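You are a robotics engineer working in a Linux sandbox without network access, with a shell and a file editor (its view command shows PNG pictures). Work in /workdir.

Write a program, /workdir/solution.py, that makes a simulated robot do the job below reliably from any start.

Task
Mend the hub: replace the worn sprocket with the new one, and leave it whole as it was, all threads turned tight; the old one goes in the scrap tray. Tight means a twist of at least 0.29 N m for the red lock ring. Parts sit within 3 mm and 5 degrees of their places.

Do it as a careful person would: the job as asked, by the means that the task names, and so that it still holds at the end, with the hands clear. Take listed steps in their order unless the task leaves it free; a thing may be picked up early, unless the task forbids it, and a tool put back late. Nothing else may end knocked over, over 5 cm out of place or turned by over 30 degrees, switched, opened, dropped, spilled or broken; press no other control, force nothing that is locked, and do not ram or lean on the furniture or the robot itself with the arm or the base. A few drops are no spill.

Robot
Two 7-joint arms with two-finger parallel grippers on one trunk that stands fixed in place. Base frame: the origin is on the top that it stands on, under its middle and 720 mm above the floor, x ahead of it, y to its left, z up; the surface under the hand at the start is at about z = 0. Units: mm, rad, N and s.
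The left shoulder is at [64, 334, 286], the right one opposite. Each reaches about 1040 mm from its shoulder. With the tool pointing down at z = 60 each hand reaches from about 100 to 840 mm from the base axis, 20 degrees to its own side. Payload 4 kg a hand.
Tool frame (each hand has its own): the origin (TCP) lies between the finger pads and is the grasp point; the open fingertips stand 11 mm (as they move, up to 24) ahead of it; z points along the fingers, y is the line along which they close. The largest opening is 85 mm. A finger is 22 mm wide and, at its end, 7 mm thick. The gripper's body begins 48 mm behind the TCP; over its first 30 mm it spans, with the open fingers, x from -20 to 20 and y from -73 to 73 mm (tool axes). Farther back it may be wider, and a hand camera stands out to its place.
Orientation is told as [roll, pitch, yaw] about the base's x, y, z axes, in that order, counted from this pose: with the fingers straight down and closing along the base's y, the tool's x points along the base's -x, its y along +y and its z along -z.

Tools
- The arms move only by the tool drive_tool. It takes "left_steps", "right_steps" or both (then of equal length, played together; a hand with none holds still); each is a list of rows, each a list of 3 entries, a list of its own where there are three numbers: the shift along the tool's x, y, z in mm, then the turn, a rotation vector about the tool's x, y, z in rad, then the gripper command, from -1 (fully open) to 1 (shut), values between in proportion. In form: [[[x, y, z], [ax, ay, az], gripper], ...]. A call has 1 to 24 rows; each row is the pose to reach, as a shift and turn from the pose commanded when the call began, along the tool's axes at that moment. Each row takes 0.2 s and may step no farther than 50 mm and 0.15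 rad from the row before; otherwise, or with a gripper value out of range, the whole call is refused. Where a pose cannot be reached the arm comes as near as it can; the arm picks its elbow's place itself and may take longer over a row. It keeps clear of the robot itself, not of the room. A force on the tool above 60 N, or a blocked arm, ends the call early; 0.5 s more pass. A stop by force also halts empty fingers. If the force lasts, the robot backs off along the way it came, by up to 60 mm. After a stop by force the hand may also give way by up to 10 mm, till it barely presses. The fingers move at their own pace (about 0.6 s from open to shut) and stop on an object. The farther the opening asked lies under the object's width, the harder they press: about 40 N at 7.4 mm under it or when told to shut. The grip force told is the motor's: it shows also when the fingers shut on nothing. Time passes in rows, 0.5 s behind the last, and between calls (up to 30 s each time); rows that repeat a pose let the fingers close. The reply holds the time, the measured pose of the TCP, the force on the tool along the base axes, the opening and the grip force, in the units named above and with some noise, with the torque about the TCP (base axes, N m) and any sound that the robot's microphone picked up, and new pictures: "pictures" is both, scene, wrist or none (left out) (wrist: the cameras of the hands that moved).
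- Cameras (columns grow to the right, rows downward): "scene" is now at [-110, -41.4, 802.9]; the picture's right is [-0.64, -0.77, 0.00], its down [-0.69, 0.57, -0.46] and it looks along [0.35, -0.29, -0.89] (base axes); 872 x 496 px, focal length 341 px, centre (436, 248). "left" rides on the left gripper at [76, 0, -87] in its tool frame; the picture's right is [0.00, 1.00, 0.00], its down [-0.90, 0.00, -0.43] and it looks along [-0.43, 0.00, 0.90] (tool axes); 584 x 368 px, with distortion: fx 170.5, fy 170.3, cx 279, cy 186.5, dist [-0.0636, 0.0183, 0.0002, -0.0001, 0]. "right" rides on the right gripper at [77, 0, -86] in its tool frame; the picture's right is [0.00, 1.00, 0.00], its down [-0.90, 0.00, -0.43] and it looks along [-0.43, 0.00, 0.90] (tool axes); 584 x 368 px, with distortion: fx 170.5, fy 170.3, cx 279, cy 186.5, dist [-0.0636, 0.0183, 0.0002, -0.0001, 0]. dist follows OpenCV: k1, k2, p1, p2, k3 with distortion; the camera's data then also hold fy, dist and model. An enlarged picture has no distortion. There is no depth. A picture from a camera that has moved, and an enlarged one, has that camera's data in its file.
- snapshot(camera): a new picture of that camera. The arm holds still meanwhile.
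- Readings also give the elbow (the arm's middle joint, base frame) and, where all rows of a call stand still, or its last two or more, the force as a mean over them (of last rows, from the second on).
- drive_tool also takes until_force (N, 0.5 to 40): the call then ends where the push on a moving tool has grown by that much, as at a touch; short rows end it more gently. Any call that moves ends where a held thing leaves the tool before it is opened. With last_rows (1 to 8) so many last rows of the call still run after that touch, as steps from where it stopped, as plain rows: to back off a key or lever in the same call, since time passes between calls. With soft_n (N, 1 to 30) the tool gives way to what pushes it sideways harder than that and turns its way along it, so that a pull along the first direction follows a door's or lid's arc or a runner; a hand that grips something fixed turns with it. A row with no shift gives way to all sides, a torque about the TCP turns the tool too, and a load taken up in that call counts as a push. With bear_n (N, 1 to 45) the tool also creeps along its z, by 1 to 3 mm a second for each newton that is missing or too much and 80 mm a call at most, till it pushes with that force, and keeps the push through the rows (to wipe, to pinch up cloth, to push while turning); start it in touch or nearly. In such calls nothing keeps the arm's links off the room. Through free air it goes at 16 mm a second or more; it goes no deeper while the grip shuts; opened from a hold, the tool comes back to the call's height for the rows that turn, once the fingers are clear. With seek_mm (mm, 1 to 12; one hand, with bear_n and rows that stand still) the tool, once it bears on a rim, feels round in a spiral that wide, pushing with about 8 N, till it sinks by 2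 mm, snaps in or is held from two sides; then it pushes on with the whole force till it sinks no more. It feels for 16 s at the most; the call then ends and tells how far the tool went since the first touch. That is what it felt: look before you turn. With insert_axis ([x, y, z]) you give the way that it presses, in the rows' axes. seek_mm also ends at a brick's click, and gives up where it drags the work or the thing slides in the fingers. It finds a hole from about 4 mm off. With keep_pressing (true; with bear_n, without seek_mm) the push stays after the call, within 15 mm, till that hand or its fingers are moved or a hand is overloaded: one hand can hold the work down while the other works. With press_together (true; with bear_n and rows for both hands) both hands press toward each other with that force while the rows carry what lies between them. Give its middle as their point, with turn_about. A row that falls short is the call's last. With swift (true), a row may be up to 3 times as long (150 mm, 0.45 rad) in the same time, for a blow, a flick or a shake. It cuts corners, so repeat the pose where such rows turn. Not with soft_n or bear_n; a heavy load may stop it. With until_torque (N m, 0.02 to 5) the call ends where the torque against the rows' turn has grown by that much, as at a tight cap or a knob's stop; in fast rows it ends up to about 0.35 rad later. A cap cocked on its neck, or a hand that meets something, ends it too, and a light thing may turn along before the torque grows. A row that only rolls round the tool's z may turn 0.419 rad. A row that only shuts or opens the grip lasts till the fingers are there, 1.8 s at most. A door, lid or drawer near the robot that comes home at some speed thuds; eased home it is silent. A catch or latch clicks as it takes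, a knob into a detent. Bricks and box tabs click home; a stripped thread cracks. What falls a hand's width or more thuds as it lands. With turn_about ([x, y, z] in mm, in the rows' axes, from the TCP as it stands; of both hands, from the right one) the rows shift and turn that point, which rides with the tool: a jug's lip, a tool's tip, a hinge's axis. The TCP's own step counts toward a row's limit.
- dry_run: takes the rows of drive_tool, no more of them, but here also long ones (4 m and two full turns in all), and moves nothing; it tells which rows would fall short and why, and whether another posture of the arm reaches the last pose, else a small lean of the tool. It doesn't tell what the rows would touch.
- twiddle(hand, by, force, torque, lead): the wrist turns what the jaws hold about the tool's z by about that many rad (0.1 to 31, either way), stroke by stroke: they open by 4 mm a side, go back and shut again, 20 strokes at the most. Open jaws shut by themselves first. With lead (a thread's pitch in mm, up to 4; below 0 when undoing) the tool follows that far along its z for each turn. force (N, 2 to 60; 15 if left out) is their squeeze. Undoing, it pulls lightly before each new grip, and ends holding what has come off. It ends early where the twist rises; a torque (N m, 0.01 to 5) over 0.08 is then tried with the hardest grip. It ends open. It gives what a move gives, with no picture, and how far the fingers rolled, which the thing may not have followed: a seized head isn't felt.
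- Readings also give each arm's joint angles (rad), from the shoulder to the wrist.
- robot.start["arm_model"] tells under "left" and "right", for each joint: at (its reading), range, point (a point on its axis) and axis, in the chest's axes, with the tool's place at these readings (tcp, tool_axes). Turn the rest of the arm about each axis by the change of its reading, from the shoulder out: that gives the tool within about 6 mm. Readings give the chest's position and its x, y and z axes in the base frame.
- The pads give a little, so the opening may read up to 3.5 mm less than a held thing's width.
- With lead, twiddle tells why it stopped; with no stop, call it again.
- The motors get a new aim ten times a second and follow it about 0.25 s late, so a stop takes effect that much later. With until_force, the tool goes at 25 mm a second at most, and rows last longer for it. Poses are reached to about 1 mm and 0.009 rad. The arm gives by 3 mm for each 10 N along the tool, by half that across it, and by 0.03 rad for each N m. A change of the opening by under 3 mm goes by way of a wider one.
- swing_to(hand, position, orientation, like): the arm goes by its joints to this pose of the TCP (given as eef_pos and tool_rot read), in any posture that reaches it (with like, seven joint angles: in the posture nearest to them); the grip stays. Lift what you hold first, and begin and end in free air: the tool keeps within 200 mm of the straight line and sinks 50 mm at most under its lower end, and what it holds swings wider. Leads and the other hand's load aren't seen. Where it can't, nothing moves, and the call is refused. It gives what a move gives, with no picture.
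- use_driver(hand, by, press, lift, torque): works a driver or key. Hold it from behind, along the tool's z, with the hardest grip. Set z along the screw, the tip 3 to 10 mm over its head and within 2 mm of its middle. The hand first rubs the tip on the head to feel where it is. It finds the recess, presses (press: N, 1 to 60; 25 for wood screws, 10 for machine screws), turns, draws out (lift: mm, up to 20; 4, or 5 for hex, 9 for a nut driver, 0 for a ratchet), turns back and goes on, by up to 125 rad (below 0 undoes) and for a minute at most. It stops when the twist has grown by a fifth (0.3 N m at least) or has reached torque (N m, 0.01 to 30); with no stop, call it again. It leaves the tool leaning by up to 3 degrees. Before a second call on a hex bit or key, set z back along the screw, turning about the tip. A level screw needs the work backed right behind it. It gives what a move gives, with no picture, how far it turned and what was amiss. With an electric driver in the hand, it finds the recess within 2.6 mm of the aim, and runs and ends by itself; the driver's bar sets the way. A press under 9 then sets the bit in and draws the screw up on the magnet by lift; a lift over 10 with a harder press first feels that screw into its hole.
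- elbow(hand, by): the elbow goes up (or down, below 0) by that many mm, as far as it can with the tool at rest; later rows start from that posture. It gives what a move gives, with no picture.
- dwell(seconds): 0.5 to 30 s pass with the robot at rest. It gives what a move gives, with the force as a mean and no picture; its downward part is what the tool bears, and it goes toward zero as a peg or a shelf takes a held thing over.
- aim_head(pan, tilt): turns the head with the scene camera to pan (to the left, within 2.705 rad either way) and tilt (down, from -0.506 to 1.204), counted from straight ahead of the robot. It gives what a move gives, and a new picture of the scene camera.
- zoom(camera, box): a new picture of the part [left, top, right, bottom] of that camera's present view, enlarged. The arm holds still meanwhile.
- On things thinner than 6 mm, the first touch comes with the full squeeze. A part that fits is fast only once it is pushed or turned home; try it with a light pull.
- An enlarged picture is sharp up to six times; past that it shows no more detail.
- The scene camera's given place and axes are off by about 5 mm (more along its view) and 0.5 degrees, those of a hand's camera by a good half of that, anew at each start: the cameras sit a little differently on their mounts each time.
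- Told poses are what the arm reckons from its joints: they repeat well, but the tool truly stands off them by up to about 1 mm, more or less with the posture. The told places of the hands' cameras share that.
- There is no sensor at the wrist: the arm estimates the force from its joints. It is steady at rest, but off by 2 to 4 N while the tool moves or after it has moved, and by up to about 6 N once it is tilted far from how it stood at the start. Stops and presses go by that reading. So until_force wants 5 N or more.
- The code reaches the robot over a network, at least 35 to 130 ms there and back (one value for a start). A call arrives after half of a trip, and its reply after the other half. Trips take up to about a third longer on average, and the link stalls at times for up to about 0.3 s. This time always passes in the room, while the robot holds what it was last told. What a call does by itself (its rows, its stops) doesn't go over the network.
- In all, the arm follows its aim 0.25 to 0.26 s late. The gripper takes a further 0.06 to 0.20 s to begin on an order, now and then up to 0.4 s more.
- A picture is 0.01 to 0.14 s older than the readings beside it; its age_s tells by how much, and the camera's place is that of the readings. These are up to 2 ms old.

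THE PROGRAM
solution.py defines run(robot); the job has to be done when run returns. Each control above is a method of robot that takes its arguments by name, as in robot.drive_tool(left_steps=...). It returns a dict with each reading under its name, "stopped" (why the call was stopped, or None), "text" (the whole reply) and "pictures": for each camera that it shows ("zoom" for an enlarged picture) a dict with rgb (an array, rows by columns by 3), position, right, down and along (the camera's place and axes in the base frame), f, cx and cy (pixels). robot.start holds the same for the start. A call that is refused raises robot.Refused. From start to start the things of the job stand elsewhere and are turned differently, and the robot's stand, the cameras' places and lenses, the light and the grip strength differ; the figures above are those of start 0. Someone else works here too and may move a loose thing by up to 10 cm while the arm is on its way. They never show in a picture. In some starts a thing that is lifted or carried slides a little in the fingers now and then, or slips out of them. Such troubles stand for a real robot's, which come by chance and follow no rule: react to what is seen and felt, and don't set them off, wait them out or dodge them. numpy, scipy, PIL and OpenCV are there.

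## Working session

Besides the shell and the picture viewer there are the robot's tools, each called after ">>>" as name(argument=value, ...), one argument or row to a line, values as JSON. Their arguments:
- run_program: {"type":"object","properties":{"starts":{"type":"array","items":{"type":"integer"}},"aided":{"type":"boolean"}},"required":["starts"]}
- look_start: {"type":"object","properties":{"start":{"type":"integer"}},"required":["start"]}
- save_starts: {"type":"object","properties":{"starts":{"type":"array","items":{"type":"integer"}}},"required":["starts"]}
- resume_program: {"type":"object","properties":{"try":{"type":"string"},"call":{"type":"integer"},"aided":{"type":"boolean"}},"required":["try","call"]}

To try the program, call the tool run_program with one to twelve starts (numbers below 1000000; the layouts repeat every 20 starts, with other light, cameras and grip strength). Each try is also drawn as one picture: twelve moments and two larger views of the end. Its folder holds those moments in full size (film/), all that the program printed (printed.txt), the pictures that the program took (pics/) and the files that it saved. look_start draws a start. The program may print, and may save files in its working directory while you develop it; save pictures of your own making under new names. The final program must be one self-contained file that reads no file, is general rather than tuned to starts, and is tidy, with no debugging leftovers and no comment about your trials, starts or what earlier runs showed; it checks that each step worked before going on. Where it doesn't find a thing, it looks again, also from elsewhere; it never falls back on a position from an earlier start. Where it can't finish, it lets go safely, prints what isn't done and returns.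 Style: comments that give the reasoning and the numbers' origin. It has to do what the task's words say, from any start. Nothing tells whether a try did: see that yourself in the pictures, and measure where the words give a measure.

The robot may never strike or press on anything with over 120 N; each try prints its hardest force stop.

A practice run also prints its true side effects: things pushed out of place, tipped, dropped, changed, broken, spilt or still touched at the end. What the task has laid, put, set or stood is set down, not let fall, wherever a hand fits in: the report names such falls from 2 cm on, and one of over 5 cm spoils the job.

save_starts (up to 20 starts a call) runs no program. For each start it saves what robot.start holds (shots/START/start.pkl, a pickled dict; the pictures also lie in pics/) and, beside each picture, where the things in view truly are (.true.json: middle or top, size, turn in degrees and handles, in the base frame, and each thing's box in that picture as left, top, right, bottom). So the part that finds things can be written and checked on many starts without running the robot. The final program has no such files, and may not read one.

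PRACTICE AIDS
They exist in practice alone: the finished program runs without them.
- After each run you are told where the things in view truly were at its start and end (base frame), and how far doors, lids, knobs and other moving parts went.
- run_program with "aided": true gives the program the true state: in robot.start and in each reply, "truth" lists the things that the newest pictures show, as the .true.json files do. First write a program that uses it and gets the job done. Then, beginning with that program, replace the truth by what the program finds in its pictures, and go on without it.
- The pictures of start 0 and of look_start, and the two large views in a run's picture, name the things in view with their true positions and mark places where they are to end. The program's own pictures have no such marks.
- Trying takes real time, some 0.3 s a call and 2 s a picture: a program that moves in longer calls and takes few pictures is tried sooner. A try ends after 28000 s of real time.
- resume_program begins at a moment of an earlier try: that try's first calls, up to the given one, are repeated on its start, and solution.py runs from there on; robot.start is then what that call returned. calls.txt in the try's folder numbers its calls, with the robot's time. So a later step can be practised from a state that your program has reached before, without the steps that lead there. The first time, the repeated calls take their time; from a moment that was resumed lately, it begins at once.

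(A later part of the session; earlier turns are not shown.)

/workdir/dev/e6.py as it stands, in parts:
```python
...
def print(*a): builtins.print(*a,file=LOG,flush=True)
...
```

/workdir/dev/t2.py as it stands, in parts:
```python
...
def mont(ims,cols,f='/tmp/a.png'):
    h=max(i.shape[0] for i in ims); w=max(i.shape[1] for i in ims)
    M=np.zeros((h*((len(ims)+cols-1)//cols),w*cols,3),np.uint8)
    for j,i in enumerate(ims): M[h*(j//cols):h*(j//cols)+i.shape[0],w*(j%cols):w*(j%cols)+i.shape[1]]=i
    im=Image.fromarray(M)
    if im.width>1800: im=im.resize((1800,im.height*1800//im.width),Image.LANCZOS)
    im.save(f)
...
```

```bash
cd /workdir; cat dev/src/p3.py
```

```text
# -------------------------------------------------------------------------------------------- arms and room

# The arm of robot.start["arm_model"] in closed form: its joints turn about z and y by turns.
HANDS = ("left", "right")
SHOULDER = {"left": np.array([60.0, 330.0, 286.0]), "right": np.array([60.0, -330.0, 286.0])}
SIGNS = {"left": np.array([-1, 1, 1, 1, 1, 1, 1]), "right": np.array([1, 1, -1, 1, -1, 1, -1])}
UPPER_ARM, FOREARM, WRIST_TO_TCP = 420.8, 314.3, 309.5
LIMITS = np.array([3.05, 2.2, 3.05, 2.53, 3.05, 2.04, 3.05])

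# Balls (x, y, z, radius) that cover the hand from the knuckles back, with its two cameras, in the tool frame.
HAND_BALLS = np.array([[0, 50, -55, 23], [0, -50, -55, 23], [0, 0, -85, 38], [0, 0, -125, 42], [0, 0, -170, 47],
                       [0, 0, -215, 47], [0, 0, -260, 50], [76, 0, -95, 25], [50, 25, -155, 30],
                       [50, -25, -155, 30]], float)
# Balls that cover the mast of the head, with its foot, and the column under each shoulder.
MAST_BALLS = np.vstack([np.linspace([0, 0, 90, 38], [-130, 0, 730, 38], 14), [0, 0, 40, 72], [45, 0, 85, 40]])
COLUMN_BALLS = {hand: np.linspace([x, y, 30, 55], [x, y, z, 55], 5) for hand, (x, y, z) in SHOULDER.items()}


def hinges(first, *angles):
    """The product of turns about z and y by turns, the first about axis number first."""
    axes = np.eye(3)
    for n, angle in enumerate(angles):
        vectors = np.multiply.outer(angle, np.eye(3)[first if n % 2 == 0 else 3 - first])
        axes = axes @ turn(vectors.reshape(-1, 3)).reshape(np.shape(angle) + (3, 3))
    return axes


def forward(hand, joints):
    """Elbow, wrist, TCP and tool axes for joint angles (..., 7)."""
    a = np.moveaxis(joints * SIGNS[hand], -1, 0)
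    upper = hinges(2, a[0], a[1])
    fore = upper @ hinges(2, a[2], a[3])
    tool = fore @ hinges(2, a[4], a[5], a[6] + math.pi)
    elbow = SHOULDER[hand] + UPPER_ARM * upper[..., 2]
    wrist = elbow + FOREARM * fore[..., 2]
    return elbow, wrist, wrist + WRIST_TO_TCP * tool[..., 2], tool


def backward(hand, tools, swivel, flip):
    """Joint angles along ways of tool poses (..., n, 4, 4), with the third joint at swivel.

    flip is the sign of the sixth joint. The angles run on without jumps, so they may leave their range.
    """
    x, y, z = np.moveaxis(tools[..., :3, 3] - WRIST_TO_TCP * tools[..., :3, 2] - SHOULDER[hand], -1, 0)
    a3 = np.full_like(x, swivel * SIGNS[hand][2])
    a4 = np.arccos(np.clip((x * x + y * y + z * z - UPPER_ARM ** 2 - FOREARM ** 2) / (2 * UPPER_ARM * FOREARM), -1, 1))
    aside = FOREARM * np.sin(a4) * np.sin(a3)
    out = np.sqrt(np.maximum(x * x + y * y - aside ** 2, 0))
    a1 = np.arctan2(y, x) - np.arctan2(aside, out)
    a2 = np.arctan2(out, z) - np.arctan2(FOREARM * np.sin(a4) * np.cos(a3), UPPER_ARM + FOREARM * np.cos(a4))
    a4 = np.where(out > 0, a4, math.pi)     # nearer to the shoulder's axis than this swivel can reach
    m = np.swapaxes(hinges(2, a1, a2, a3, a4), -1, -2) @ tools[..., :3, :3] @ turn(math.pi * UP)
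    a5 = np.arctan2(flip * m[..., 1, 2], flip * m[..., 0, 2])
    a6 = flip * np.arccos(np.clip(m[..., 2, 2], -1, 1))
    a7 = np.arctan2(flip * m[..., 2, 1], -flip * m[..., 2, 0])
    return np.unwrap(wrap(np.stack([a1, a2, a3, a4, a5, a6, a7], -1) * SIGNS[hand]), axis=-2)


def joint_room(joints):
    """How far ways (..., n, 7) keep from the joints' ends, a stretched elbow and a straight wrist."""
    ends = (LIMITS - np.abs(joints)).min(-1)
    return np.minimum(ends, np.minimum(joints[..., 3] - 0.3, np.abs(joints[..., 5]) - 0.1)).min(-1)


def arm_balls(hand, joints):
    """Balls (..., 20, 4) that cover hand, forearm and upper arm."""
    elbow, wrist, tcp, axes = (value[..., None, :] if value.shape == np.shape(joints)[:-1] + (3,) else value
                               for value in forward(hand, joints))
    shares = np.linspace(0, 0.8, 5)[:, None]
    middles = np.concatenate([tcp + HAND_BALLS[:, :3] @ np.swapaxes(axes, -1, -2), wrist + shares * (elbow - wrist),
                              elbow + shares * (SHOULDER[hand] - elbow)], -2)
    radii = np.broadcast_to(np.r_[HAND_BALLS[:, 3], [52.0] * 10], middles.shape[:-1])
    return np.concatenate([middles, radii[..., None]], -1)


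def gap(balls, others):
    """The least gap between each of balls (..., 4) and any of others (n, 4)."""
    middles = balls[..., :3]
    squares = (middles ** 2).sum(-1)[..., None] + (others[:, :3] ** 2).sum(-1) - 2 * middles @ others[:, :3].T
    return (np.sqrt(np.maximum(squares, 0)) - others[:, 3]).min(-1) - balls[..., 3]


def blobs(mask, least):
    """The connected patches of a mask that have at least so many cells, thin lines and specks left out."""
    labels, count = ndimage.label(ndimage.binary_opening(mask, np.ones((3, 3))))
    return [labels == n for n in range(1, count + 1) if (labels == n).sum() >= least]


def hull(masks, shape):
    """The convex hull of the given patches together."""
    filled = np.zeros(shape, np.uint8)
    if masks:
        cv2.fillConvexPoly(filled, cv2.convexHull(np.argwhere(np.any(masks, 0))[:, ::-1].astype(np.int32)), 1)
    return filled > 0


class Room:
    """A map from one picture of the head: where the bench is bare, and where something tall or a wall stands.

    known are balls around the robot and the parts; what they hide is neither bare nor an obstacle.
    """
    STEP, HALF, MIDDLE = 10.0, 900.0, np.array([300.0, 0.0, 0.0])
    TALL = 270.0    # all else on the bench counts as high as the leaflet

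    def __init__(self, view, hub, known):
        self.cells = grid(self.HALF, self.STEP) + self.MIDDLE
        spots = view.project(self.cells)
        logs = np.log(cv2.GaussianBlur(view.rgb, (0, 0), 1.2) + 8)
        layers = np.dstack([logs[..., 0] - logs[..., 2], logs[..., 1], np.hypot(*np.gradient(logs.mean(-1)))])
        warmth, light, rough = np.moveaxis(view.sample(layers, spots), -1, 0)
        rays = self.cells - view.pose[:3, 3]
        rays /= np.linalg.norm(rays, axis=-1, keepdims=True)
        sights = known[:, :3] - view.pose[:3, 3]
        hidden = ((sights ** 2).sum(1) - (rays @ sights.T) ** 2 < (known[:, 3] + 18) ** 2).any(-1)
        plain = view.inside(spots) & (rough < 0.03)
        near = np.linalg.norm(self.cells[..., :2] - hub[:2, 3], axis=-1) < 350
        # The bench is the coolest plain surface near the hub; floor, paper and arms are 0.13 or more warmer.
        sample = plain & near & ~hidden
        tint = np.percentile(warmth[sample], 30)
        like = plain & (np.abs(warmth - tint) < 0.07)
        like &= light > np.median(light[sample & like]) - 0.5
        patches = [patch for patch in blobs(like, 40) if (patch & near).any()]
        bare, bench = np.any(patches, 0), hull(patches, like.shape)
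        tall = np.zeros_like(bare)
        for patch in blobs(bench & view.inside(spots) & ~like & ~hidden, 100):
            tall |= hull([patch], like.shape)
        wall = hull(blobs(~bench & view.inside(spots) & ~hidden & (warmth > tint + 0.5), 400), like.shape)
        self.ranges = {name: ndimage.distance_transform_edt(~mask) * self.STEP if mask.any() else
                       np.full(mask.shape, self.HALF) for name, mask in
                       (("bare", ~bare), ("tall", tall), ("wall", wall))}

    def range(self, name, points):
        """The level distance from points to the nearest cell that is not bare, or is tall, or is wall."""
        index = np.clip(np.rint((points[..., :2] - self.MIDDLE[:2] + self.HALF) / self.STEP), 0,
                        len(self.cells) - 1).astype(int)
        return self.ranges[name][index[..., 0], index[..., 1]]

    def gap(self, balls):
        above = np.maximum(balls[..., 2] - self.TALL, 0)
        return np.minimum(np.hypot(self.range("tall", balls), above), self.range("wall", balls)) - balls[..., 3]
```

```bash
cd /workdir; cat dev/src/p4.py; cat dev/t9.py; cat dev/t1.py
```

```text
# ---------------------------------------------------------------------------------------------- planning

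# Heights of the parts' tops where they belong: the stack on the hub, the new sprocket on its rest, the tray.
ON_HUB = {WORN: 62.0, NEW: 62.0, GUARD: 71.0, RING: 87.0}
AXLE_TOP, AXLE_SHOULDER = 83.0, 81.0
ON_REST, TRAY_FLOOR = 23.0, 4.0
PITCH, THREAD = 1.5, 6.0    # of the ring's thread: its lead in one turn, and its length
STROKE = 4.4                # of the wrist's 6.1 rad of roll; the rest is room to spare
DOWN = np.diag([-1.0, 1.0, -1.0])


def finger_reach(opening):
    """How far the fingertips stand ahead of the TCP: they swing on 57.5 mm links, 11 mm ahead when open."""
    return math.sqrt(57.5 ** 2 - (opening / 2 - 5.5) ** 2) - 33.0


def grip_width(part):
    """The opening at which the fingers meet the part."""
    return 56.0 if part is RING else part.hole_circle * math.sqrt(3) - 2 * part.hole + 2.4


def grips(part):
    """The tool poses, in the part's frame, in which it can be gripped.

    The ring is taken from above by its rim, the fingertips 3 mm short of what it lies on.
    A plate is wider than the gripper opens. The hand leans by 45 degrees, puts the lower corner of each
    finger 5 mm deep into one of two big holes that lie 120 degrees apart, and squeezes the web between
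    them. That line passes close to the plate's middle, and the camera looks straight down on the bore.
    """
    if part is RING:
        return [level((0, 0), 0, n * SIXTH / 2) @ pose(7.0 * UP, DOWN) for n in range(12)]
    axes = turn([0, -math.pi / 4, 0]) @ turn(math.pi * UP) @ DOWN
    corner = np.array([-part.hole_circle / 2, 0, -5.2])
    grip = pose(corner + axes @ [11.0, 0, -finger_reach(grip_width(part))], axes)
    return [level((0, 0), 0, n * SIXTH) @ grip for n in range(6)]


def rolled(tool, angles):
    return np.array([tool @ nudge([0, 0, 0, 0, 0, angle]) for angle in angles])


class Planner:
    """Knows where things are, and rates ways of the hands by their room to the joints' ends and to obstacles."""
    SWIVELS = (0.0, 0.5, -0.5, 1.0, -1.0)

    def __init__(self):
        self.room = None
        self.hub = None         # the guard's pose as it was found on the hub
        self.at = {}            # the last seen pose of each part and of the tray
        self.joints = {}        # the posture of each arm while it waits
        self.failed = []        # (hand, tool pose) of what did not work

    def on_hub(self, part):
        return apart(self.at[part], self.hub) < 8 and tilt_of(self.at[part]) < 0.25

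    def posts(self, but=()):
        """Upright cylinders (x, y, radius, top) around the things on the bench."""
        plates = any(self.on_hub(part) for part in (WORN, NEW, GUARD) if part not in but)
        posts = [[*self.hub[:2, 3], 82.0 if plates else 45.0, AXLE_TOP], [*self.hub[:2, 3], 100.0, 22.0]]
        posts += [[*at[:2, 3], part.radius, at[2, 3] + part.radius * math.sin(tilt_of(at))]
                  for part, at in self.at.items() if part not in but]
        return np.array(posts)

    def clearance(self, hand, joints):
        """The least gap of an arm along ways of joint angles (..., n, 7)."""
        other = HANDS[hand == "left"]
        balls, posts = arm_balls(hand, joints), self.posts()
        aside = np.linalg.norm(balls[..., None, :2] - posts[:, :2], axis=-1) - posts[:, 2]
        over = np.hypot(np.maximum(aside, 0), np.maximum(balls[..., 2:3] - posts[:, 3], 0)).min(-1) - balls[..., 3]
        body = gap(balls, np.vstack([MAST_BALLS, COLUMN_BALLS[other], arm_balls(other, self.joints[other])]))
        # The things on the bench are known to a few mm, so less room will do there.
        least = np.minimum(np.minimum(self.room.gap(balls), body), over * 3).min(-1)
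        return np.minimum(least, gap(balls[..., :13, :], COLUMN_BALLS[hand]).min(-1)).min(-1)

    def rate(self, hand, tools, swivel, flip):
        """The cost of ways of tool poses (..., n, 4, 4): 0 with room to spare, infinite where they don't go."""
        joints = backward(hand, tools, swivel, flip)
        spare, clear = joint_room(joints), self.clearance(hand, joints)
        cost = (1 - np.minimum(spare / 0.4, 1)) ** 2 + 2 * (1 - np.minimum(clear / 60, 1)) ** 2
        for failed_hand, tool in self.failed:
            if failed_hand == hand:
                same = (np.abs(tools - tool)[..., :3, :] < [0.25, 0.25, 0.25, 40]).all((-1, -2))
                cost = cost + 0.6 * same.any(-1)
        return np.where((spare > 0.02) & (clear > 5), cost, np.inf)

    def options(self, tools, handicaps):
        """All (cost, hand, number of the way, swivel, flip) for ways of tool poses, the cheapest first."""
        found = [(cost + 0.15 * abs(swivel) + 0.05 * (flip < 0) + handicap, hand, n, swivel, flip)
                 for hand, handicap in handicaps.items() for swivel in self.SWIVELS for flip in (1, -1)
                 for n, cost in enumerate(self.rate(hand, tools, swivel, flip)) if cost < np.inf]
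        return sorted(found)

    def spots(self, part):
        """Places to put a part by, on bare bench and away from the other things, with a cost each."""
        cells, posts = self.room.cells[::2, ::2].reshape(-1, 3), self.posts(but=[part])
        free = (np.linalg.norm(cells[:, None, :2] - posts[:, :2], axis=-1) - posts[:, 2]).min(1)
        free = np.minimum(free, self.room.range("bare", cells)) - max(part.radius, 55.0)
        costs = np.linalg.norm(cells[:, :2] - self.hub[:2, 3], axis=1) / 400 + (1 - np.minimum(free / 50, 1))
        found = []
        for n in np.argsort(costs):
            if free[n] > 12 and all(np.linalg.norm(cells[n] - cell) > 70 for cell, _ in found):
                found.append((cells[n], costs[n]))
                if len(found) == 14:
                    break
        return found

    def goals(self, part, place):
        """The poses in which a part may be put on the "hub", in the "tray" or on the "bench", and their costs."""
        if place == "hub":
            count = 12 if part is RING else 6
            top = ON_HUB[part] + THREAD * (part is RING)
            # Any sixth of a turn fits the pins; the guard goes back as it was if the arm allows it.
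            return (np.array([level(self.hub[:2, 3], top, yaw_of(self.hub) + n * 2 * math.pi / count)
                              for n in range(count)]), 1.5 * (np.arange(count) > 0) * (part is GUARD))
        spots = self.spots(part) if place == "bench" else [(self.at[TRAY][:2, 3], 0.0)]
        if not spots:
            raise Trouble(f"there is no bare bench for the {part.name}")
        top = part.height + TRAY_FLOOR * (place == "tray")
        return (np.array([level(xy, top, n * SIXTH / 3) for xy, _ in spots for n in range(18)]),
                np.repeat([cost for _, cost in spots], 18))

    def carries(self, part, start, goals):
        """Ways of a part from start to each goal (goals, 14, 4, 4) and their costs.

        They run straight and level, and as low as the things on the way allow, so that a slip is a short fall.
        """
        shares, posts = np.linspace(0, 1, 12), self.posts(but=[part])
        moves = goals[:, :2, 3] - start[:2, 3]
        turns = wrap(np.arctan2(goals[:, 1, 0], goals[:, 0, 0]) - yaw_of(start))
        xy = start[:2, 3] + shares[:, None] * moves[:, None]
        near = np.linalg.norm(xy[..., None, :] - posts[:, :2], axis=-1) < posts[:, 2] + part.radius + 25
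        need = np.maximum((near * posts[:, 3]).max(-1), TRAY.height) + 15 + part.height
        spans = np.abs(shares - shares[:, None]) * np.linalg.norm(moves, axis=1)[:, None, None]
        ways = np.tile(np.eye(4), xy.shape[:2] + (1, 1))
        ways[..., :3, :3] = hinges(2, yaw_of(start) + np.outer(turns, shares))
        ways[..., :2, 3], ways[..., 2, 3] = xy, (need[:, None] - 1.5 * spans).max(-1)
        balls = np.insert(apply(ways, part.radius * around(10)), 3, 0.0, axis=-1)
        clear = np.minimum(self.room.gap(balls), gap(balls, np.vstack([MAST_BALLS, *COLUMN_BALLS.values()])))
        # Where the part lies and where it belongs there is room for it, however tight.
        clear = clear[:, 1:-1].min((1, 2))
        costs = np.where(clear > 5, (1 - np.minimum(clear / 40, 1)) ** 2 + 0.15 * np.abs(turns), np.inf)
        return np.concatenate([np.tile(start, (len(goals), 1, 1, 1)), ways, goals[:, None]], 1), costs

    def plan_take(self, part, place, handicaps):
        """The hand, grip, swivel and flip with which a part is best taken, given where it is to go."""
        start, holds = self.at[part], grips(part)
        goals, goal_costs = self.goals(part, place)
        ways, way_costs = self.carries(part, start, goals)
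        tools = np.array([[start @ grip, raised(start @ grip, 60)] for grip in holds])
        best = (np.inf,)
        for cost, hand, n, swivel, flip in self.options(tools, handicaps)[:24 if place == "bench" else None]:
            if cost + goal_costs.min() < best[0]:
                total = self.rate(hand, ways @ holds[n], swivel, flip) + goal_costs + way_costs
                best = min(best, (total.min() + cost, hand, n, swivel, flip))
        if best[0] == np.inf:
            raise Trouble(f"no hand can bring the {part.name} to the {place}")
        return best[1], holds[best[2]], best[3], best[4]
from t2 import *
import sys
def setup(i):
    s=S(i); st=s['state']; v=View(s['survey']['pictures']['scene'])
    H=search(v,GUARD,level((450,0),71),650,2.5)[0]; N=search(v,NEW,level((450,0),23),650,2.5)[0]
    r=v.reds(); Y=search(r,TRAY,level((450,0),25),650,4)[0]; Y,q=fit(r,TRAY,Y,SLIDE,8)
    P=Planner(); P.hub=H; P.at={GUARD:H,WORN:raised(H,-9),RING:raised(H,16),NEW:N,TRAY:Y}; P.joints={h:np.array(st[h+'_joint angles']) for h in HANDS}
    known=np.vstack([arm_balls(h,P.joints[h]) for h in HANDS]+[MAST_BALLS,*COLUMN_BALLS.values(),[*H[:2,3],40,100],[*N[:2,3],15,80],[*Y[:2,3],12,130]])
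    P.room=Room(v,H,known); return P
def sim(P,part,place,hc):
    t0=time.time()
    try: hand,grip,sw,fl=P.plan_take(part,place,hc)
    except Trouble as e: return 'FAIL '+part.name,None
    g,gc=P.goals(part,place); w,wc=P.carries(part,P.at[part],g); r=P.rate(hand,w@grip,sw,fl); k=np.argmin(r+gc+wc)
    q=backward(hand,w[k]@grip,sw,fl); d=lambda T:round(math.degrees(math.atan2(T[1,2],T[0,2])))
    o='%s %s%s %.1f%s j%.2f c%d'%(part.name[:2],hand[0].upper(),'' if part is RING else '%d>%d'%(d(P.at[part]@grip),d(g[k]@grip)),sw,'+-'[fl<0],joint_room(q),P.clearance(hand,q))+(' @%d'%apart(g[k],P.hub) if place=='bench' else '')
    if time.time()-t0>2: o+=' T%d'%(time.time()-t0)
    P.at[part]=g[k]; return o,hand
if __name__=='__main__':
  assert np.allclose(grips(GUARD)[0][:3,2],[.7071,0,-.7071],atol=1e-3) and grips(GUARD)[0][2,0]>0
  for i in range(20,40):
    P=setup(i); hc={h:0 for h in HANDS}
    o=P.options(np.array([rolled(P.at[RING]@g,np.linspace(0,-STROKE,9)) for g in grips(RING)]),hc)
    out=['stroke %s %.2f'%(o[0][1][0],o[0][0]) if o else 'NOSTROKE']
    for part,place in((RING,'bench'),(GUARD,'bench'),(WORN,'tray'),(NEW,'hub'),(GUARD,'hub'),(RING,'hub')):
        t,hand=sim(P,part,place,hc); out.append(t); hc={h:0.3*(h!=hand) for h in HANDS}
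    print(i,' | '.join(out),flush=True)
import pickle,glob,time,json,os
exec(''.join(open(f).read() for f in sorted(glob.glob('src/p*.py'))))
np.set_printoptions(precision=2,suppress=True,linewidth=180)
def S(i): return pickle.load(open(glob.glob(f'../runs/01[01]_start{i}/survey.pkl')[0],'rb'))
```

```bash
cd /workdir; cat dev/lib.py; cat dev/e6.py; cat dev/e7.py; cat dev/t2.py; cat dev/view.py; cat dev/mk.sh
```

```text
import math, pickle
import numpy as np
import cv2
from scipy.spatial.transform import Rotation as Rot
np.set_printoptions(precision=2, suppress=True, linewidth=160)
R0=np.diag([-1.,1.,-1.])
def rpy2R(a): return Rot.from_euler('xyz',a).as_matrix()@R0
def R2rpy(R): return Rot.from_matrix(R@R0).as_euler('xyz')
def rv(v): return Rot.from_rotvec(v).as_matrix()
def Rz(a): return rv([0,0,a])
def unit(v): v=np.asarray(v,float); return v/np.linalg.norm(v)
def frame(z,x):
    z=unit(z); x=np.asarray(x,float); x=unit(x-z*(x@z)); return np.column_stack([x,np.cross(z,x),z])
def gcmd(w): return float(np.clip(1-2*w/85.,-1,1))
class Bot:
    def __init__(s,robot):
        s.r=robot; s.s=dict(robot.start); s.g={'left':-1.,'right':-1.}; s.n=0
    def call(s,name,**k):
        r=getattr(s.r,name)(**k); s.n+=1
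        s.s.update({a:b for a,b in r.items()})
        if r.get('stopped'): print('  STOP',name,r['stopped'])
        return r
    def pose(s,h): return np.array(s.s[h+'_eef_pos'],float), rpy2R(s.s[h+'_tool_rot'])
    def show(s,h,tag=''):
        print(tag,'#%d t=%.1f'%(s.n,s.s['time']),h,s.s[h+'_eef_pos'],s.s[h+'_tool_rot'],'F',s.s[h+'_force'],'T',s.s[h+'_wrist_torque'],'w',s.s[h+'_gripper_width'],s.s[h+'_gripper_force'])
    def truth(s,tag=''):
        r=s.call('snapshot',camera='scene')
        t=r.get('truth')
        if isinstance(t,dict): t=t['things']
        out={}
        for th in t or []:
            if 'centre' in th:
                out[th['name']]=th
        print(tag,'truth',[(k,v['centre'],v['yaw'],v['tilt']) for k,v in out.items() if k not in('leaflet','scrap tray')])
        return out
    def move(s,tg,step=30.,astep=0.12,grip=None,**k):
        "tg: hand->(p,R)"
        if grip: s.g.update(grip)
        st={h:s.pose(h) for h in tg}
        d={h:(np.asarray(tg[h][0],float)-st[h][0],Rot.from_matrix(tg[h][1]@st[h][1].T).as_rotvec()) for h in tg}
        n=max(1,max(int(math.ceil(max(np.linalg.norm(a)/step,np.linalg.norm(b)/astep))) for a,b in d.values()))
        i=0
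        while i<n:
            m=min(24,n-i); a={}
            for h in tg:
                p0=st[h][0]+d[h][0]*i/n; Q=rv(d[h][1]*i/n)@st[h][1]
                a[h+'_steps']=[[(Q.T@(d[h][0]*j/n)).tolist(),(Q.T@(d[h][1]*j/n)).tolist(),s.g[h]] for j in range(1,m+1)]
            r=s.call('drive_tool',**a,**k); i+=m
            if r['stopped']: break
        return r
    def go(s,h,p,R=None,**k):
        if R is None: R=s.pose(h)[1]
        return s.move({h:(p,R)},**k)
    def shift(s,dd,**k):
        return s.move({h:(s.pose(h)[0]+np.asarray(d,float),s.pose(h)[1]) for h,d in dd.items()},**k)
    def grip(s,h,w,n=3):
        s.g[h]=gcmd(w)
        return s.call('drive_tool',**{h+'_steps':[[[0,0,0],[0,0,0],s.g[h]]]*n})
    def swing(s,h,p,R,**k):
        return s.call('swing_to',hand=h,position=list(map(float,p)),orientation=R2rpy(R).tolist(),**k)
    def zoom_at(s,cam,P,half):
        pic=s.call('snapshot',camera=cam)['pictures'][cam]
        u,v=project(pic,np.array([P],float))[0]
        H,W=pic['rgb'].shape[:2]; hw=half*W/H
        u=np.clip(u,hw,W-hw); v=np.clip(v,half,H-half)
        return s.call('zoom',camera=cam,box=[float(u-hw),float(v-half),float(u+hw),float(v+half)])['pictures']['zoom']
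def project(pic,P):
    d=np.asarray(P,float)-np.asarray(pic['position'])
    z=d@np.asarray(pic['along']); x=d@np.asarray(pic['right'])/z; y=d@np.asarray(pic['down'])/z
    if pic.get('dist') is not None:
        k1,k2,p1,p2,k3=pic['dist']; r2=x*x+y*y; f=1+r2*(k1+r2*(k2+r2*k3))
        x,y=x*f+2*p1*x*y+p2*(r2+2*x*x),y*f+p1*(r2+2*y*y)+2*p2*x*y
    return np.stack([pic['f']*x+pic['cx'],pic.get('fy',pic['f'])*y+pic['cy']],-1)
def tip(w): return 11+math.sqrt(57.5**2-(w/2-5.5)**2)-44
def dirv(deg): return np.array([math.cos(math.radians(deg)),math.sin(math.radians(deg)),0])
Z=np.array([0,0,1.])
def down(yaw): return Rz(yaw)@R0
def ring_truth(b):
    r=b.call('snapshot',camera='left'); print('    ',[(t['centre'],t['yaw'],t['tilt'],t['foot_top_z']) for t in r['truth'] if t['name']=='red lock ring'])
def roll(b,h,ang,dz=0,step=0.3,**k):
    n=int(math.ceil(abs(ang)/step))
    return b.call('drive_tool',**{h+'_steps':[[[0,0,dz*i/n],[0,0,ang*i/n],b.g[h]] for i in range(1,n+1)]},**k)
SH={'left':np.array([60,330,286.]),'right':np.array([60,-330,286.])}
def wedge(deg,a=45):
    a=math.radians(a); d=dirv(deg); return frame(d*math.sin(a)-Z*math.cos(a),d)
def dry(b,h,poses):
    p0,Q=b.pose(h)
    rows=[[(Q.T@(np.array(p)-p0)).tolist(),Rot.from_matrix(Q.T@R).as_rotvec().tolist(),b.g[h]] for p,R in poses]
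    try: r=b.r.dry_run(**{h+'_steps':rows})
    except b.r.Refused as e: print('refused',e); return
    print({k:v for k,v in r.items() if k!='truth'})
import builtins
LOG=open('log.txt','w')
def print(*a): builtins.print(*a,file=LOG,flush=True)
def tr(b,name,tag=''):
    r=b.call('snapshot',camera='left')
    for t in r['truth']:
        if t['name']==name and 'centre' in t:
            print('    ',tag,name,t['centre'],t['yaw'],t['tilt']); return t
    print('    ',tag,name,'not seen')
def wp(C,deg,z,r,w):
    R=wedge(deg); return np.array([C[0],C[1],z])-dirv(deg)*r-R[:,2]*tip(w)+R[:,0]*11,R
def run(robot):
    b=Bot(robot); h='left'
    T={t['name']:t for t in robot.start['truth'] if 'centre' in t}
    H=np.array(T['red lock ring']['centre']); H[2]=0; Y=np.array(T['scrap tray']['centre'])
    tg={}
    for k in SH:
        p,R=b.pose(k); v=p-SH[k]; v[2]=0
        q=SH[k]+unit(v)*260; q[2]=480; tg[k]=(q,R)
    b.move(tg,step=50)
    b.call('snapshot',camera='scene')
    def swing(p,R,a3=0):
        q=ik(h,p[None],R[None],a3,1)[0]; t=b.s['time']; q0=np.array(b.s[h+'_joint angles'])
        b.swing(h,p,R,like=q.tolist()); print('swing',q0,q,b.s[h+'_joint angles'],b.s['time']-t)
    def exact(p,R,**k):
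        for i in range(3):
            b.go(h,p,R,**k)
            if np.linalg.norm(b.pose(h)[0]-p)<0.4: break
    q=ik(h,(H+Z*93)[None],down(0)[None],0,1)[0]; y0=q[6]
    y0=-y0 if abs(ik(h,(H+Z*93)[None],down(-y0)[None],0,1)[0][6])<.1 else y0
    swing(H+Z*200,down(y0))
    b.zoom_at(h,H+Z*71,75)
    S=4.4
    b.g[h]=gcmd(70); roll(b,h,S/2,step=.4); b.zoom_at(h,H+Z*71,75)
    z=93.5
    for s in range(8):
        exact(H+Z*z,down(y0-S/2)); b.grip(h,48,2); b.show(h,'gripped')
        if s==0:
            for i in range(4): roll(b,h,-0.03,step=0.015); b.show(h,'break')
        roll(b,h,-S+(0.12 if s==0 else 0),-1.5*S/6.283,step=.4); z+=1.5*S/6.283; b.show(h); print(b.s[h+'_joint angles'])
        if s>=4:
            z0=b.pose(h)[0][2]
            b.call('drive_tool',left_steps=[[[0,0,-1.5],[0,0,0],b.g[h]],[[0,0,-3],[0,0,0],b.g[h]]]); b.show(h,'pull')
            if b.pose(h)[0][2]>z0+1.5: break
            b.call('drive_tool',left_steps=[[[0,0,3],[0,0,0],b.g[h]]])
        b.grip(h,66,1); roll(b,h,S,step=.41)
    b.shift({h:[0,0,30]},step=8); t=tr(b,'red lock ring','off'); b.zoom_at(h,H+Z*100,70)
    dz=b.pose(h)[0][2]-t['centre'][2]
    roll(b,h,S/2,step=.4)
    RP=H+[-170,170,0]
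    b.go(h,RP+Z*130,down(y0)); b.go(h,RP+Z*(8+dz+8),down(y0)); b.go(h,RP+Z*(8+dz-4),down(y0),step=2,until_force=6); b.show(h,'ring down')
    b.grip(h,80,1); b.shift({h:[0,0,150]},step=50); tr(b,'red lock ring')
    def pick(name,C,deg,top,r,w0,w1,hd):
        b.g[h]=gcmd(w0)
        exact(*wp(C,deg,top+25,r,w0)); b.zoom_at(h,np.r_[C[:2],top],100)
        exact(*wp(C,deg,top-hd,r,w1),step=8); b.show(h,'in')
        b.grip(h,0,2); b.show(h,'shut'); b.zoom_at(h,np.r_[C[:2],top],110)
        p,R=wp(C,deg,112,r,w1); b.go(h,p,R,step=4); b.show(h,'up'); tr(b,name,'up'); b.zoom_at(h,np.r_[C[:2],117],110)
    def place(name,C,deg,top,r,w0,w1,hd,hub=False):
        b.go(h,*wp(C,deg,112,r,w1),step=20,astep=.07); b.show(h,'over'); tr(b,name,'over')
        if hub:
            exact(*wp(C,deg,top+28,r,w1),step=6); b.zoom_at(h,np.r_[C[:2],90],60); tr(b,name,'hover')
        else: b.go(h,*wp(C,deg,top+10,r,w1),step=15)
        b.go(h,*wp(C,deg,top-hd+0.5,r,w1),step=2,until_force=6); b.show(h,'down'); tr(b,name,'down')
        b.grip(h,w0,1); b.go(h,*wp(C,deg,top+40,r,w0),step=15); tr(b,name,'left'); b.zoom_at(h,np.r_[C[:2],top],100)
        b.go(h,*wp(C,deg,130,r,w0),step=50)
    G=(28,82,74.5,5.5); K=(25.8,77,70.5,5.)
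    swing(*wp(H,-60,140,28,82))
    GP=H+[30,215,0]
    pick('black chain guard',H,-60,71,*G); place('black chain guard',GP,-40,9,*G)
    b.go(h,*wp(H,-60,130,26,77),step=50)
    pick('worn sprocket',H,-60,62,*K); place('worn sprocket',Y,-120,9,*K)
    b.go(h,*wp(H,-60,130,26,77),step=50); b.zoom_at(h,H+Z*70,45)
    b.go(h,*wp(H-dirv(-60)*60,-60,80,26,77),step=50); b.zoom_at(h,H+Z*70,55)
    b.go(h,*wp(H,-60,130,26,77),step=50)
    t=tr(b,'new sprocket') or T['new sprocket']; N=np.array(t['centre']); d=(t['yaw']+70)%60-70
    b.go(h,*wp(N,d,130,26,77),step=50); t=tr(b,'new sprocket'); N=np.array(t['centre']); d=(t['yaw']+70)%60-70
    pick('new sprocket',N,d,23,*K); place('new sprocket',H,-60,62,*K,hub=True)
    b.go(h,*wp(GP,-40,130,26,77),step=50); t=tr(b,'black chain guard'); d=(t['yaw']+70)%60-70
    pick('black chain guard',np.array(t['centre']),d,9,*G); place('black chain guard',H,-60,71,*G,hub=True)
    b.g[h]=gcmd(80); swing(RP+Z*150,down(y0)); t=tr(b,'red lock ring'); RP=np.array(t['centre']); RP[2]=0
    exact(RP+Z*70,down(y0)); b.zoom_at(h,RP+Z*16,50)
    exact(RP+Z*22.5,down(y0)); b.grip(h,48,2); b.show(h,'ring'); b.zoom_at(h,RP+Z*16,60)
    b.go(h,RP+Z*135,down(y0)); b.go(h,H+Z*135,down(y0)); roll(b,h,-S/2,step=.4); exact(H+Z*125,down(y0+S/2)); b.zoom_at(h,H+Z*90,80); tr(b,'red lock ring')
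    exact(H+Z*109,down(y0+S/2),step=8)
    b.go(h,H+Z*92,down(y0+S/2),step=2,until_force=6); b.show(h,'on thread'); tr(b,'red lock ring')
    z=b.pose(h)[0][2]
    for s in range(9):
        r=roll(b,h,S,1.5*S/6.283,step=.3,until_torque=0.3); b.show(h,'in'); tr(b,'red lock ring')
        if r['stopped']: break
        z-=1.5*S/6.283
        b.grip(h,66,1); roll(b,h,-S,step=.41); exact(H+Z*z,down(y0+S/2)); b.grip(h,52.5,2); b.show(h,'gripped')
    b.call('dwell',seconds=1); b.show(h,'dwell')
    b.grip(h,66,1); b.call('dwell',seconds=1); b.show(h,'open'); roll(b,h,-0.5); b.grip(h,0,2); b.call('dwell',seconds=1); b.show(h,'regrip')
    for i in range(12):
        roll(b,h,0.01); b.show(h,'tighten'); tr(b,'red lock ring')
        if b.s[h+'_wrist_torque'][2]>0.8: break
    b.grip(h,80,1); b.shift({h:[0,0,100]})
def run(robot):
    b=Bot(robot)
    tg={}
    for k in SH:
        p,R=b.pose(k); v=p-SH[k]; v[2]=0
        q=SH[k]+unit(v)*260; q[2]=480; tg[k]=(q,R)
    b.move(tg,step=50)
    r=b.call('snapshot',camera='scene')
    out={'survey':r,'state':{k:v for k,v in b.s.items() if k!='pictures'},'start':{k:v for k,v in robot.start.items() if k!='pictures'},'zoom':{}}
    T={t['name']:t for t in robot.start['truth'] if 'centre' in t}
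    pic=r['pictures']['scene']
    for n in ('black chain guard','new sprocket'):
        if n in T:
            u,v=project(pic,np.array([T[n]['centre']],float))[0]
            out['zoom'][n]=b.call('zoom',camera='scene',box=[float(u-88),float(v-50),float(u+88),float(v+50)])['pictures']['zoom']
    pickle.dump(out,open('survey.pkl','wb'))
from t1 import *
from PIL import Image
def load(f):
    p=json.load(open(f.replace('.png','.json'))); p['rgb']=np.array(Image.open(f).convert('RGB')); return p
def draw(v,part,at,s=2):
    im=cv2.resize(v.rgb.clip(0,255).astype(np.uint8),None,fx=s,fy=s,interpolation=cv2.INTER_CUBIC)
    e=find_edges(v,part,at,3.0); m=np.abs(misfit(v,v.pose,at,e))<e[3]
    for p,ok,w in zip(v.project(apply(at,e[0])),m,e[3]):
        cv2.circle(im,tuple(np.int32(p*s)),1,(0,255,0) if ok and w>.5 else (255,0,255),-1)
    return im
def mont(ims,cols,f='/tmp/a.png'):
    h=max(i.shape[0] for i in ims); w=max(i.shape[1] for i in ims)
    M=np.zeros((h*((len(ims)+cols-1)//cols),w*cols,3),np.uint8)
    for j,i in enumerate(ims): M[h*(j//cols):h*(j//cols)+i.shape[0],w*(j%cols):w*(j%cols)+i.shape[1]]=i
    im=Image.fromarray(M)
    if im.width>1800: im=im.resize((1800,im.height*1800//im.width),Image.LANCZOS)
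    im.save(f)
def desc(b): return '%s yaw %.1f tilt %s'%(b[:3,3],math.degrees(wrap(yaw_of(b),SIXTH)),np.degrees(b[:2,2]))
SEQ=[(GUARD,71),(GUARD,71),(GUARD,71),(GUARD,71),(GUARD,71),(GUARD,116),(GUARD,9),(WORN,62),(WORN,62),(WORN,115),(WORN,8),(AXLE,82),(AXLE,82),(NEW,23),(NEW,23),(NEW,115),(NEW,93),(NEW,62),(GUARD,9),(GUARD,9),(GUARD,116),(GUARD,103),(GUARD,71),(RING,16),(RING,16),(RING,118)]
if __name__=='__main__':
  import sys
  for st in sys.argv[1:]:
    fs=sorted(glob.glob(f'../runs/009_start{st}/pics/*zoom.png')); ims=[]
    for f,(part,z) in zip(fs,SEQ):
        v=View(load(f)); c=v.pose[:3,3]; ray=v.pose[:3,:3]@np.r_[(v.size/2-v.centre)/v.focal,1]; m=c+ray*(z-c[2])/ray[2]
        t0=time.time(); a=search(v,part,m,60,z,1.25)[0]; b,q=fit(v,part,a,ALL if part is not AXLE else SLIDE,4)
        print(f[-12:-9],part.name[:5],a[:2,3].round(),desc(b),'q %.2f'%q,v.colour(part,b).round(),'%.2f'%(time.time()-t0)); ims.append(draw(v,part,b,1))
    mont([ims[i] for i in (0,3,5,7,9,12,13,16,17,18,23,25)],3)
import sys,glob
from PIL import Image
out=sys.argv[1]; cols=int(sys.argv[2]); fs=sys.argv[3:]
import os
if os.path.exists(out): os.remove(out)
ims=[Image.open(f) for f in fs]
w=max(i.width for i in ims); h=max(i.height for i in ims)
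M=Image.new('RGB',(w*cols,h*((len(ims)+cols-1)//cols)))
for j,im in enumerate(ims): M.paste(im,(w*(j%cols),h*(j//cols)))
if M.width>1800: M=M.resize((1800,int(M.height*1800/M.width)),Image.LANCZOS)
M.save(out)
#!/bin/bash
cat /workdir/dev/lib.py "$@" > /workdir/solution.py
```

```bash
cd /workdir/dev; time python3 t9.py
```

```text
20 stroke l 0.00 | lo L 0.0+ j0.46 c116 @222 | ch L-150>-140 0.0- j0.34 c51 @321 | wo R150>120 -0.5+ j0.46 c27 | ne R170>-150 -0.5+ j0.35 c61 | ch L-140>-150 -0.5+ j0.56 c51 | lo L 0.0+ j0.46 c116
21 stroke l 0.00 | lo L 0.0+ j0.41 c92 @210 | ch L-60>-60 0.0+ j0.53 c51 @277 | wo L60>60 0.0- j0.59 c27 | ne L-40>-60 0.0+ j0.47 c84 | ch L-60>-60 0.0+ j0.53 c51 | lo L 0.0+ j0.41 c92
22 stroke l 0.00 | lo L 0.0+ j0.45 c63 @231 | ch R-90>-40 0.5+ j0.40 c51 @402 | wo R150>140 -0.5+ j0.38 c22 | ne L-135>-90 0.0- j0.07 c81 | ch R-40>-90 0.5+ j0.40 c51 | lo L 0.0+ j0.45 c63
23 stroke r 0.00 | lo R 0.0+ j0.58 c51 @208 | ch R150>100 0.0+ j0.41 c51 @342 | wo R150>140 0.0- j0.45 c27 | ne R0>-30 -0.5- j0.53 c41 | ch R100>150 0.0+ j0.41 c51 | lo R 0.0+ j0.60 c51
24 stroke l 0.00 | lo R 0.0+ j0.55 c60 @210 | ch R-30>60 -0.5- j0.47 c51 @354 | wo L30>-20 0.0+ j0.36 c27 | ne L85>90 0.5+ j0.37 c37 | ch R60>-30 -0.5- j0.47 c51 | lo R 0.0+ j0.55 c60
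25 stroke l 0.75 | lo L 0.0+ j0.08 c55 @385 | ch L-135>-40 -0.5+ j0.41 c51 @458 | wo R45>120 -0.5- j0.25 c27 | ne L-95>-135 -0.5+ j0.42 c75 | ch L-40>-135 -0.5+ j0.41 c51 | lo L 0.0+ j0.09 c55
26 stroke l 0.00 | lo L 0.0+ j0.41 c93 @210 | ch L-60>-60 0.0+ j0.43 c51 @297 | wo L60>60 0.0- j0.59 c27 | ne L-15>0 -1.0+ j0.33 c47 | ch L-60>-60 0.0+ j0.43 c51 | lo L 0.0+ j0.41 c93
27 stroke l 0.00 | lo L 0.0+ j0.44 c109 @210 | ch L-120>-120 0.0- j0.38 c51 @251 | wo R0>-20 0.0+ j0.37 c27 | ne R-20>0 0.0+ j0.50 c50 | ch L-120>-120 0.0- j0.38 c51 | lo L 0.0+ j0.44 c109
28 stroke l 0.00 | lo L 0.0+ j0.43 c117 @219 | ch L-150>-160 -0.5+ j0.48 c44 @346 | wo R150>120 -0.5+ j0.47 c22 | ne R-175>-150 -0.5+ j0.34 c41 | ch L-160>-150 -0.5+ j0.48 c44 | lo L 0.0+ j0.43 c117
29 stroke l 0.00 | lo L 0.0+ j0.40 c90 @207 | ch L-60>-60 0.0- j0.40 c51 @321 | wo L-60>-120 0.0- j0.40 c27 | ne L-85>-120 0.0+ j0.60 c84 | ch L-60>-60 0.0- j0.40 c51 | lo L 0.0+ j0.40 c90
30 stroke l 0.00 | lo L 0.0+ j0.41 c95 @205 | ch L-60>-60 0.0+ j0.34 c51 @302 | wo L60>60 0.0- j0.53 c27 | ne L-35>-60 0.5+ j0.39 c84 | ch L-60>-60 0.0+ j0.34 c51 | lo L 0.0+ j0.41 c95
31 stroke l 0.00 | lo L 0.0+ j0.49 c109 @205 | ch L-60>-60 0.0+ j0.47 c51 @279 | wo L60>60 0.0+ j0.33 c27 | ne L30>0 0.0- j0.40 c56 | ch L-60>-60 0.0+ j0.47 c51 | lo L 0.0+ j0.49 c109
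32 stroke l 0.00 | lo L 0.0+ j0.42 c67 @224 | ch R-90>-40 0.5+ j0.29 c51 @412 | FAIL worn sprocket | ne L-165>-90 0.0- j0.13 c27 | ch R-40>-90 0.5+ j0.29 c51 | lo L 0.0+ j0.42 c67
33 stroke l 0.00 | lo L 0.0+ j0.40 c91 @209 | ch L-60>-60 0.0+ j0.37 c51 @293 | wo R0>0 0.0+ j0.39 c27 | ne L-30>-60 0.5+ j0.41 c72 | ch L-60>-60 0.0+ j0.37 c51 | lo L 0.0+ j0.40 c128
34 stroke l 0.00 | lo L 0.0+ j0.51 c46 @212 | ch R-90>-20 0.5+ j0.48 c51 @406 | FAIL worn sprocket | ne R-5>-90 -0.5- j0.42 c27 | ch R-20>-90 0.5+ j0.48 c51 | lo L 0.0+ j0.51 c46
35 stroke l 0.00 | lo L 0.0+ j0.52 c46 @206 | ch R-90>-80 -0.5- j0.20 c51 @514 | FAIL worn sprocket | ne R45>-90 -0.5- j0.28 c26 | ch R-80>-90 0.0- j0.18 c51 | lo L 0.0+ j0.52 c46
36 stroke l 0.00 | lo L 0.0+ j0.49 c108 @205 | ch L-60>-60 0.0+ j0.51 c51 @293 | wo L-120>-100 0.0- j0.37 c27 | ne L-15>0 -0.5+ j0.38 c64 | ch L-60>-60 0.0+ j0.51 c51 | lo L 0.0+ j0.49 c108
37 stroke l 0.12 | lo L 0.0+ j0.41 c74 @208 | ch L0>0 -0.5+ j0.33 c51 @375 | wo L-60>-100 0.0- j0.35 c27 | ne L-90>-120 0.0+ j0.31 c84 | ch L0>0 -0.5+ j0.33 c51 | lo L 0.0+ j0.41 c74
38 stroke l 0.00 | lo L -0.5+ j0.39 c79 @226 | ch L90>80 0.5+ j0.19 c46 @347 | wo L30>-20 -0.5- j0.52 c6 | ne L135>90 0.5+ j0.15 c44 | ch L80>90 0.5+ j0.19 c46 | lo L -0.5+ j0.39 c79
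39 stroke l 0.00 | lo L 0.0+ j0.53 c40 @221 | ch R-90>-20 0.5+ j0.32 c51 @443 | FAIL worn sprocket | ne R5>-90 -0.5- j0.41 c27 | ch R-20>-90 0.5+ j0.32 c51 | lo L 0.0+ j0.53 c40
real	0m53.057s
user	0m51.168s
sys	0m1.810s
```

```bash
cd /workdir/dev; cat > t10.py <<'EOF'
from t9 import *
ims=[]
for i in (22,25,32,34,35,38,39,20,28):
    s=S(i); T={t['name']:t for t in s['start']['truth'] if 'centre' in t} if 'truth' in s['start'] else {}
    print(i,{k[:6]:(np.round(v['centre'][:2]).tolist(),round(v['yaw'])) for k,v in T.items() if k in('black chain guard','new sprocket','scrap tray','leaflet')})
    ims.append(s['survey']['pictures']['scene']['rgb'])
mont(ims,3)
EOF
python3 t10.py
```

```text
22 {'new sp': ([190.0, 85.0], -77), 'black ': ([210.0, -150.0], -90), 'leafle': ([598.0, -260.0], -74), 'scrap ': ([240.0, -380.0], -90)}
25 {'new sp': ([374.0, 547.0], -156), 'black ': ([290.0, 347.0], -135), 'leafle': ([539.0, 255.0], -134), 'scrap ': ([148.0, 163.0], -135)}
32 {'new sp': ([162.0, 81.0], -104), 'black ': ([210.0, -150.0], -90), 'leafle': ([532.0, -246.0], -97), 'scrap ': ([240.0, -380.0], -90)}
34 {'new sp': ([324.0, 98.0], -64), 'black ': ([260.0, -100.0], -90), 'leafle': ([596.0, -155.0], -102), 'scrap ': ([290.0, -330.0], -90)}
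35 {'new sp': ([332.0, 159.0], -77), 'black ': ([260.0, -100.0], -90), 'leafle': ([599.0, -163.0], -85), 'scrap ': ([290.0, -330.0], -90)}
38 {'new sp': ([147.0, 125.0], -103), 'black ': ([210.0, -50.0], -90), 'leafle': ([546.0, -120.0], -104), 'scrap ': ([240.0, -280.0], -90)}
39 {'new sp': ([340.0, 144.0], -56), 'black ': ([260.0, -100.0], -90), 'leafle': ([601.0, -212.0], -94), 'scrap ': ([290.0, -330.0], -90)}
20 {'new sp': ([184.0, 47.0], -129), 'black ': ([260.0, -100.0], -90), 'leafle': ([669.0, -184.0], -101), 'scrap ': ([290.0, -330.0], -90)}
28 {'new sp': ([182.0, 92.0], -115), 'black ': ([260.0, -100.0], -90), 'leafle': ([648.0, -177.0], -96), 'scrap ': ([290.0, -330.0], -90)}
```

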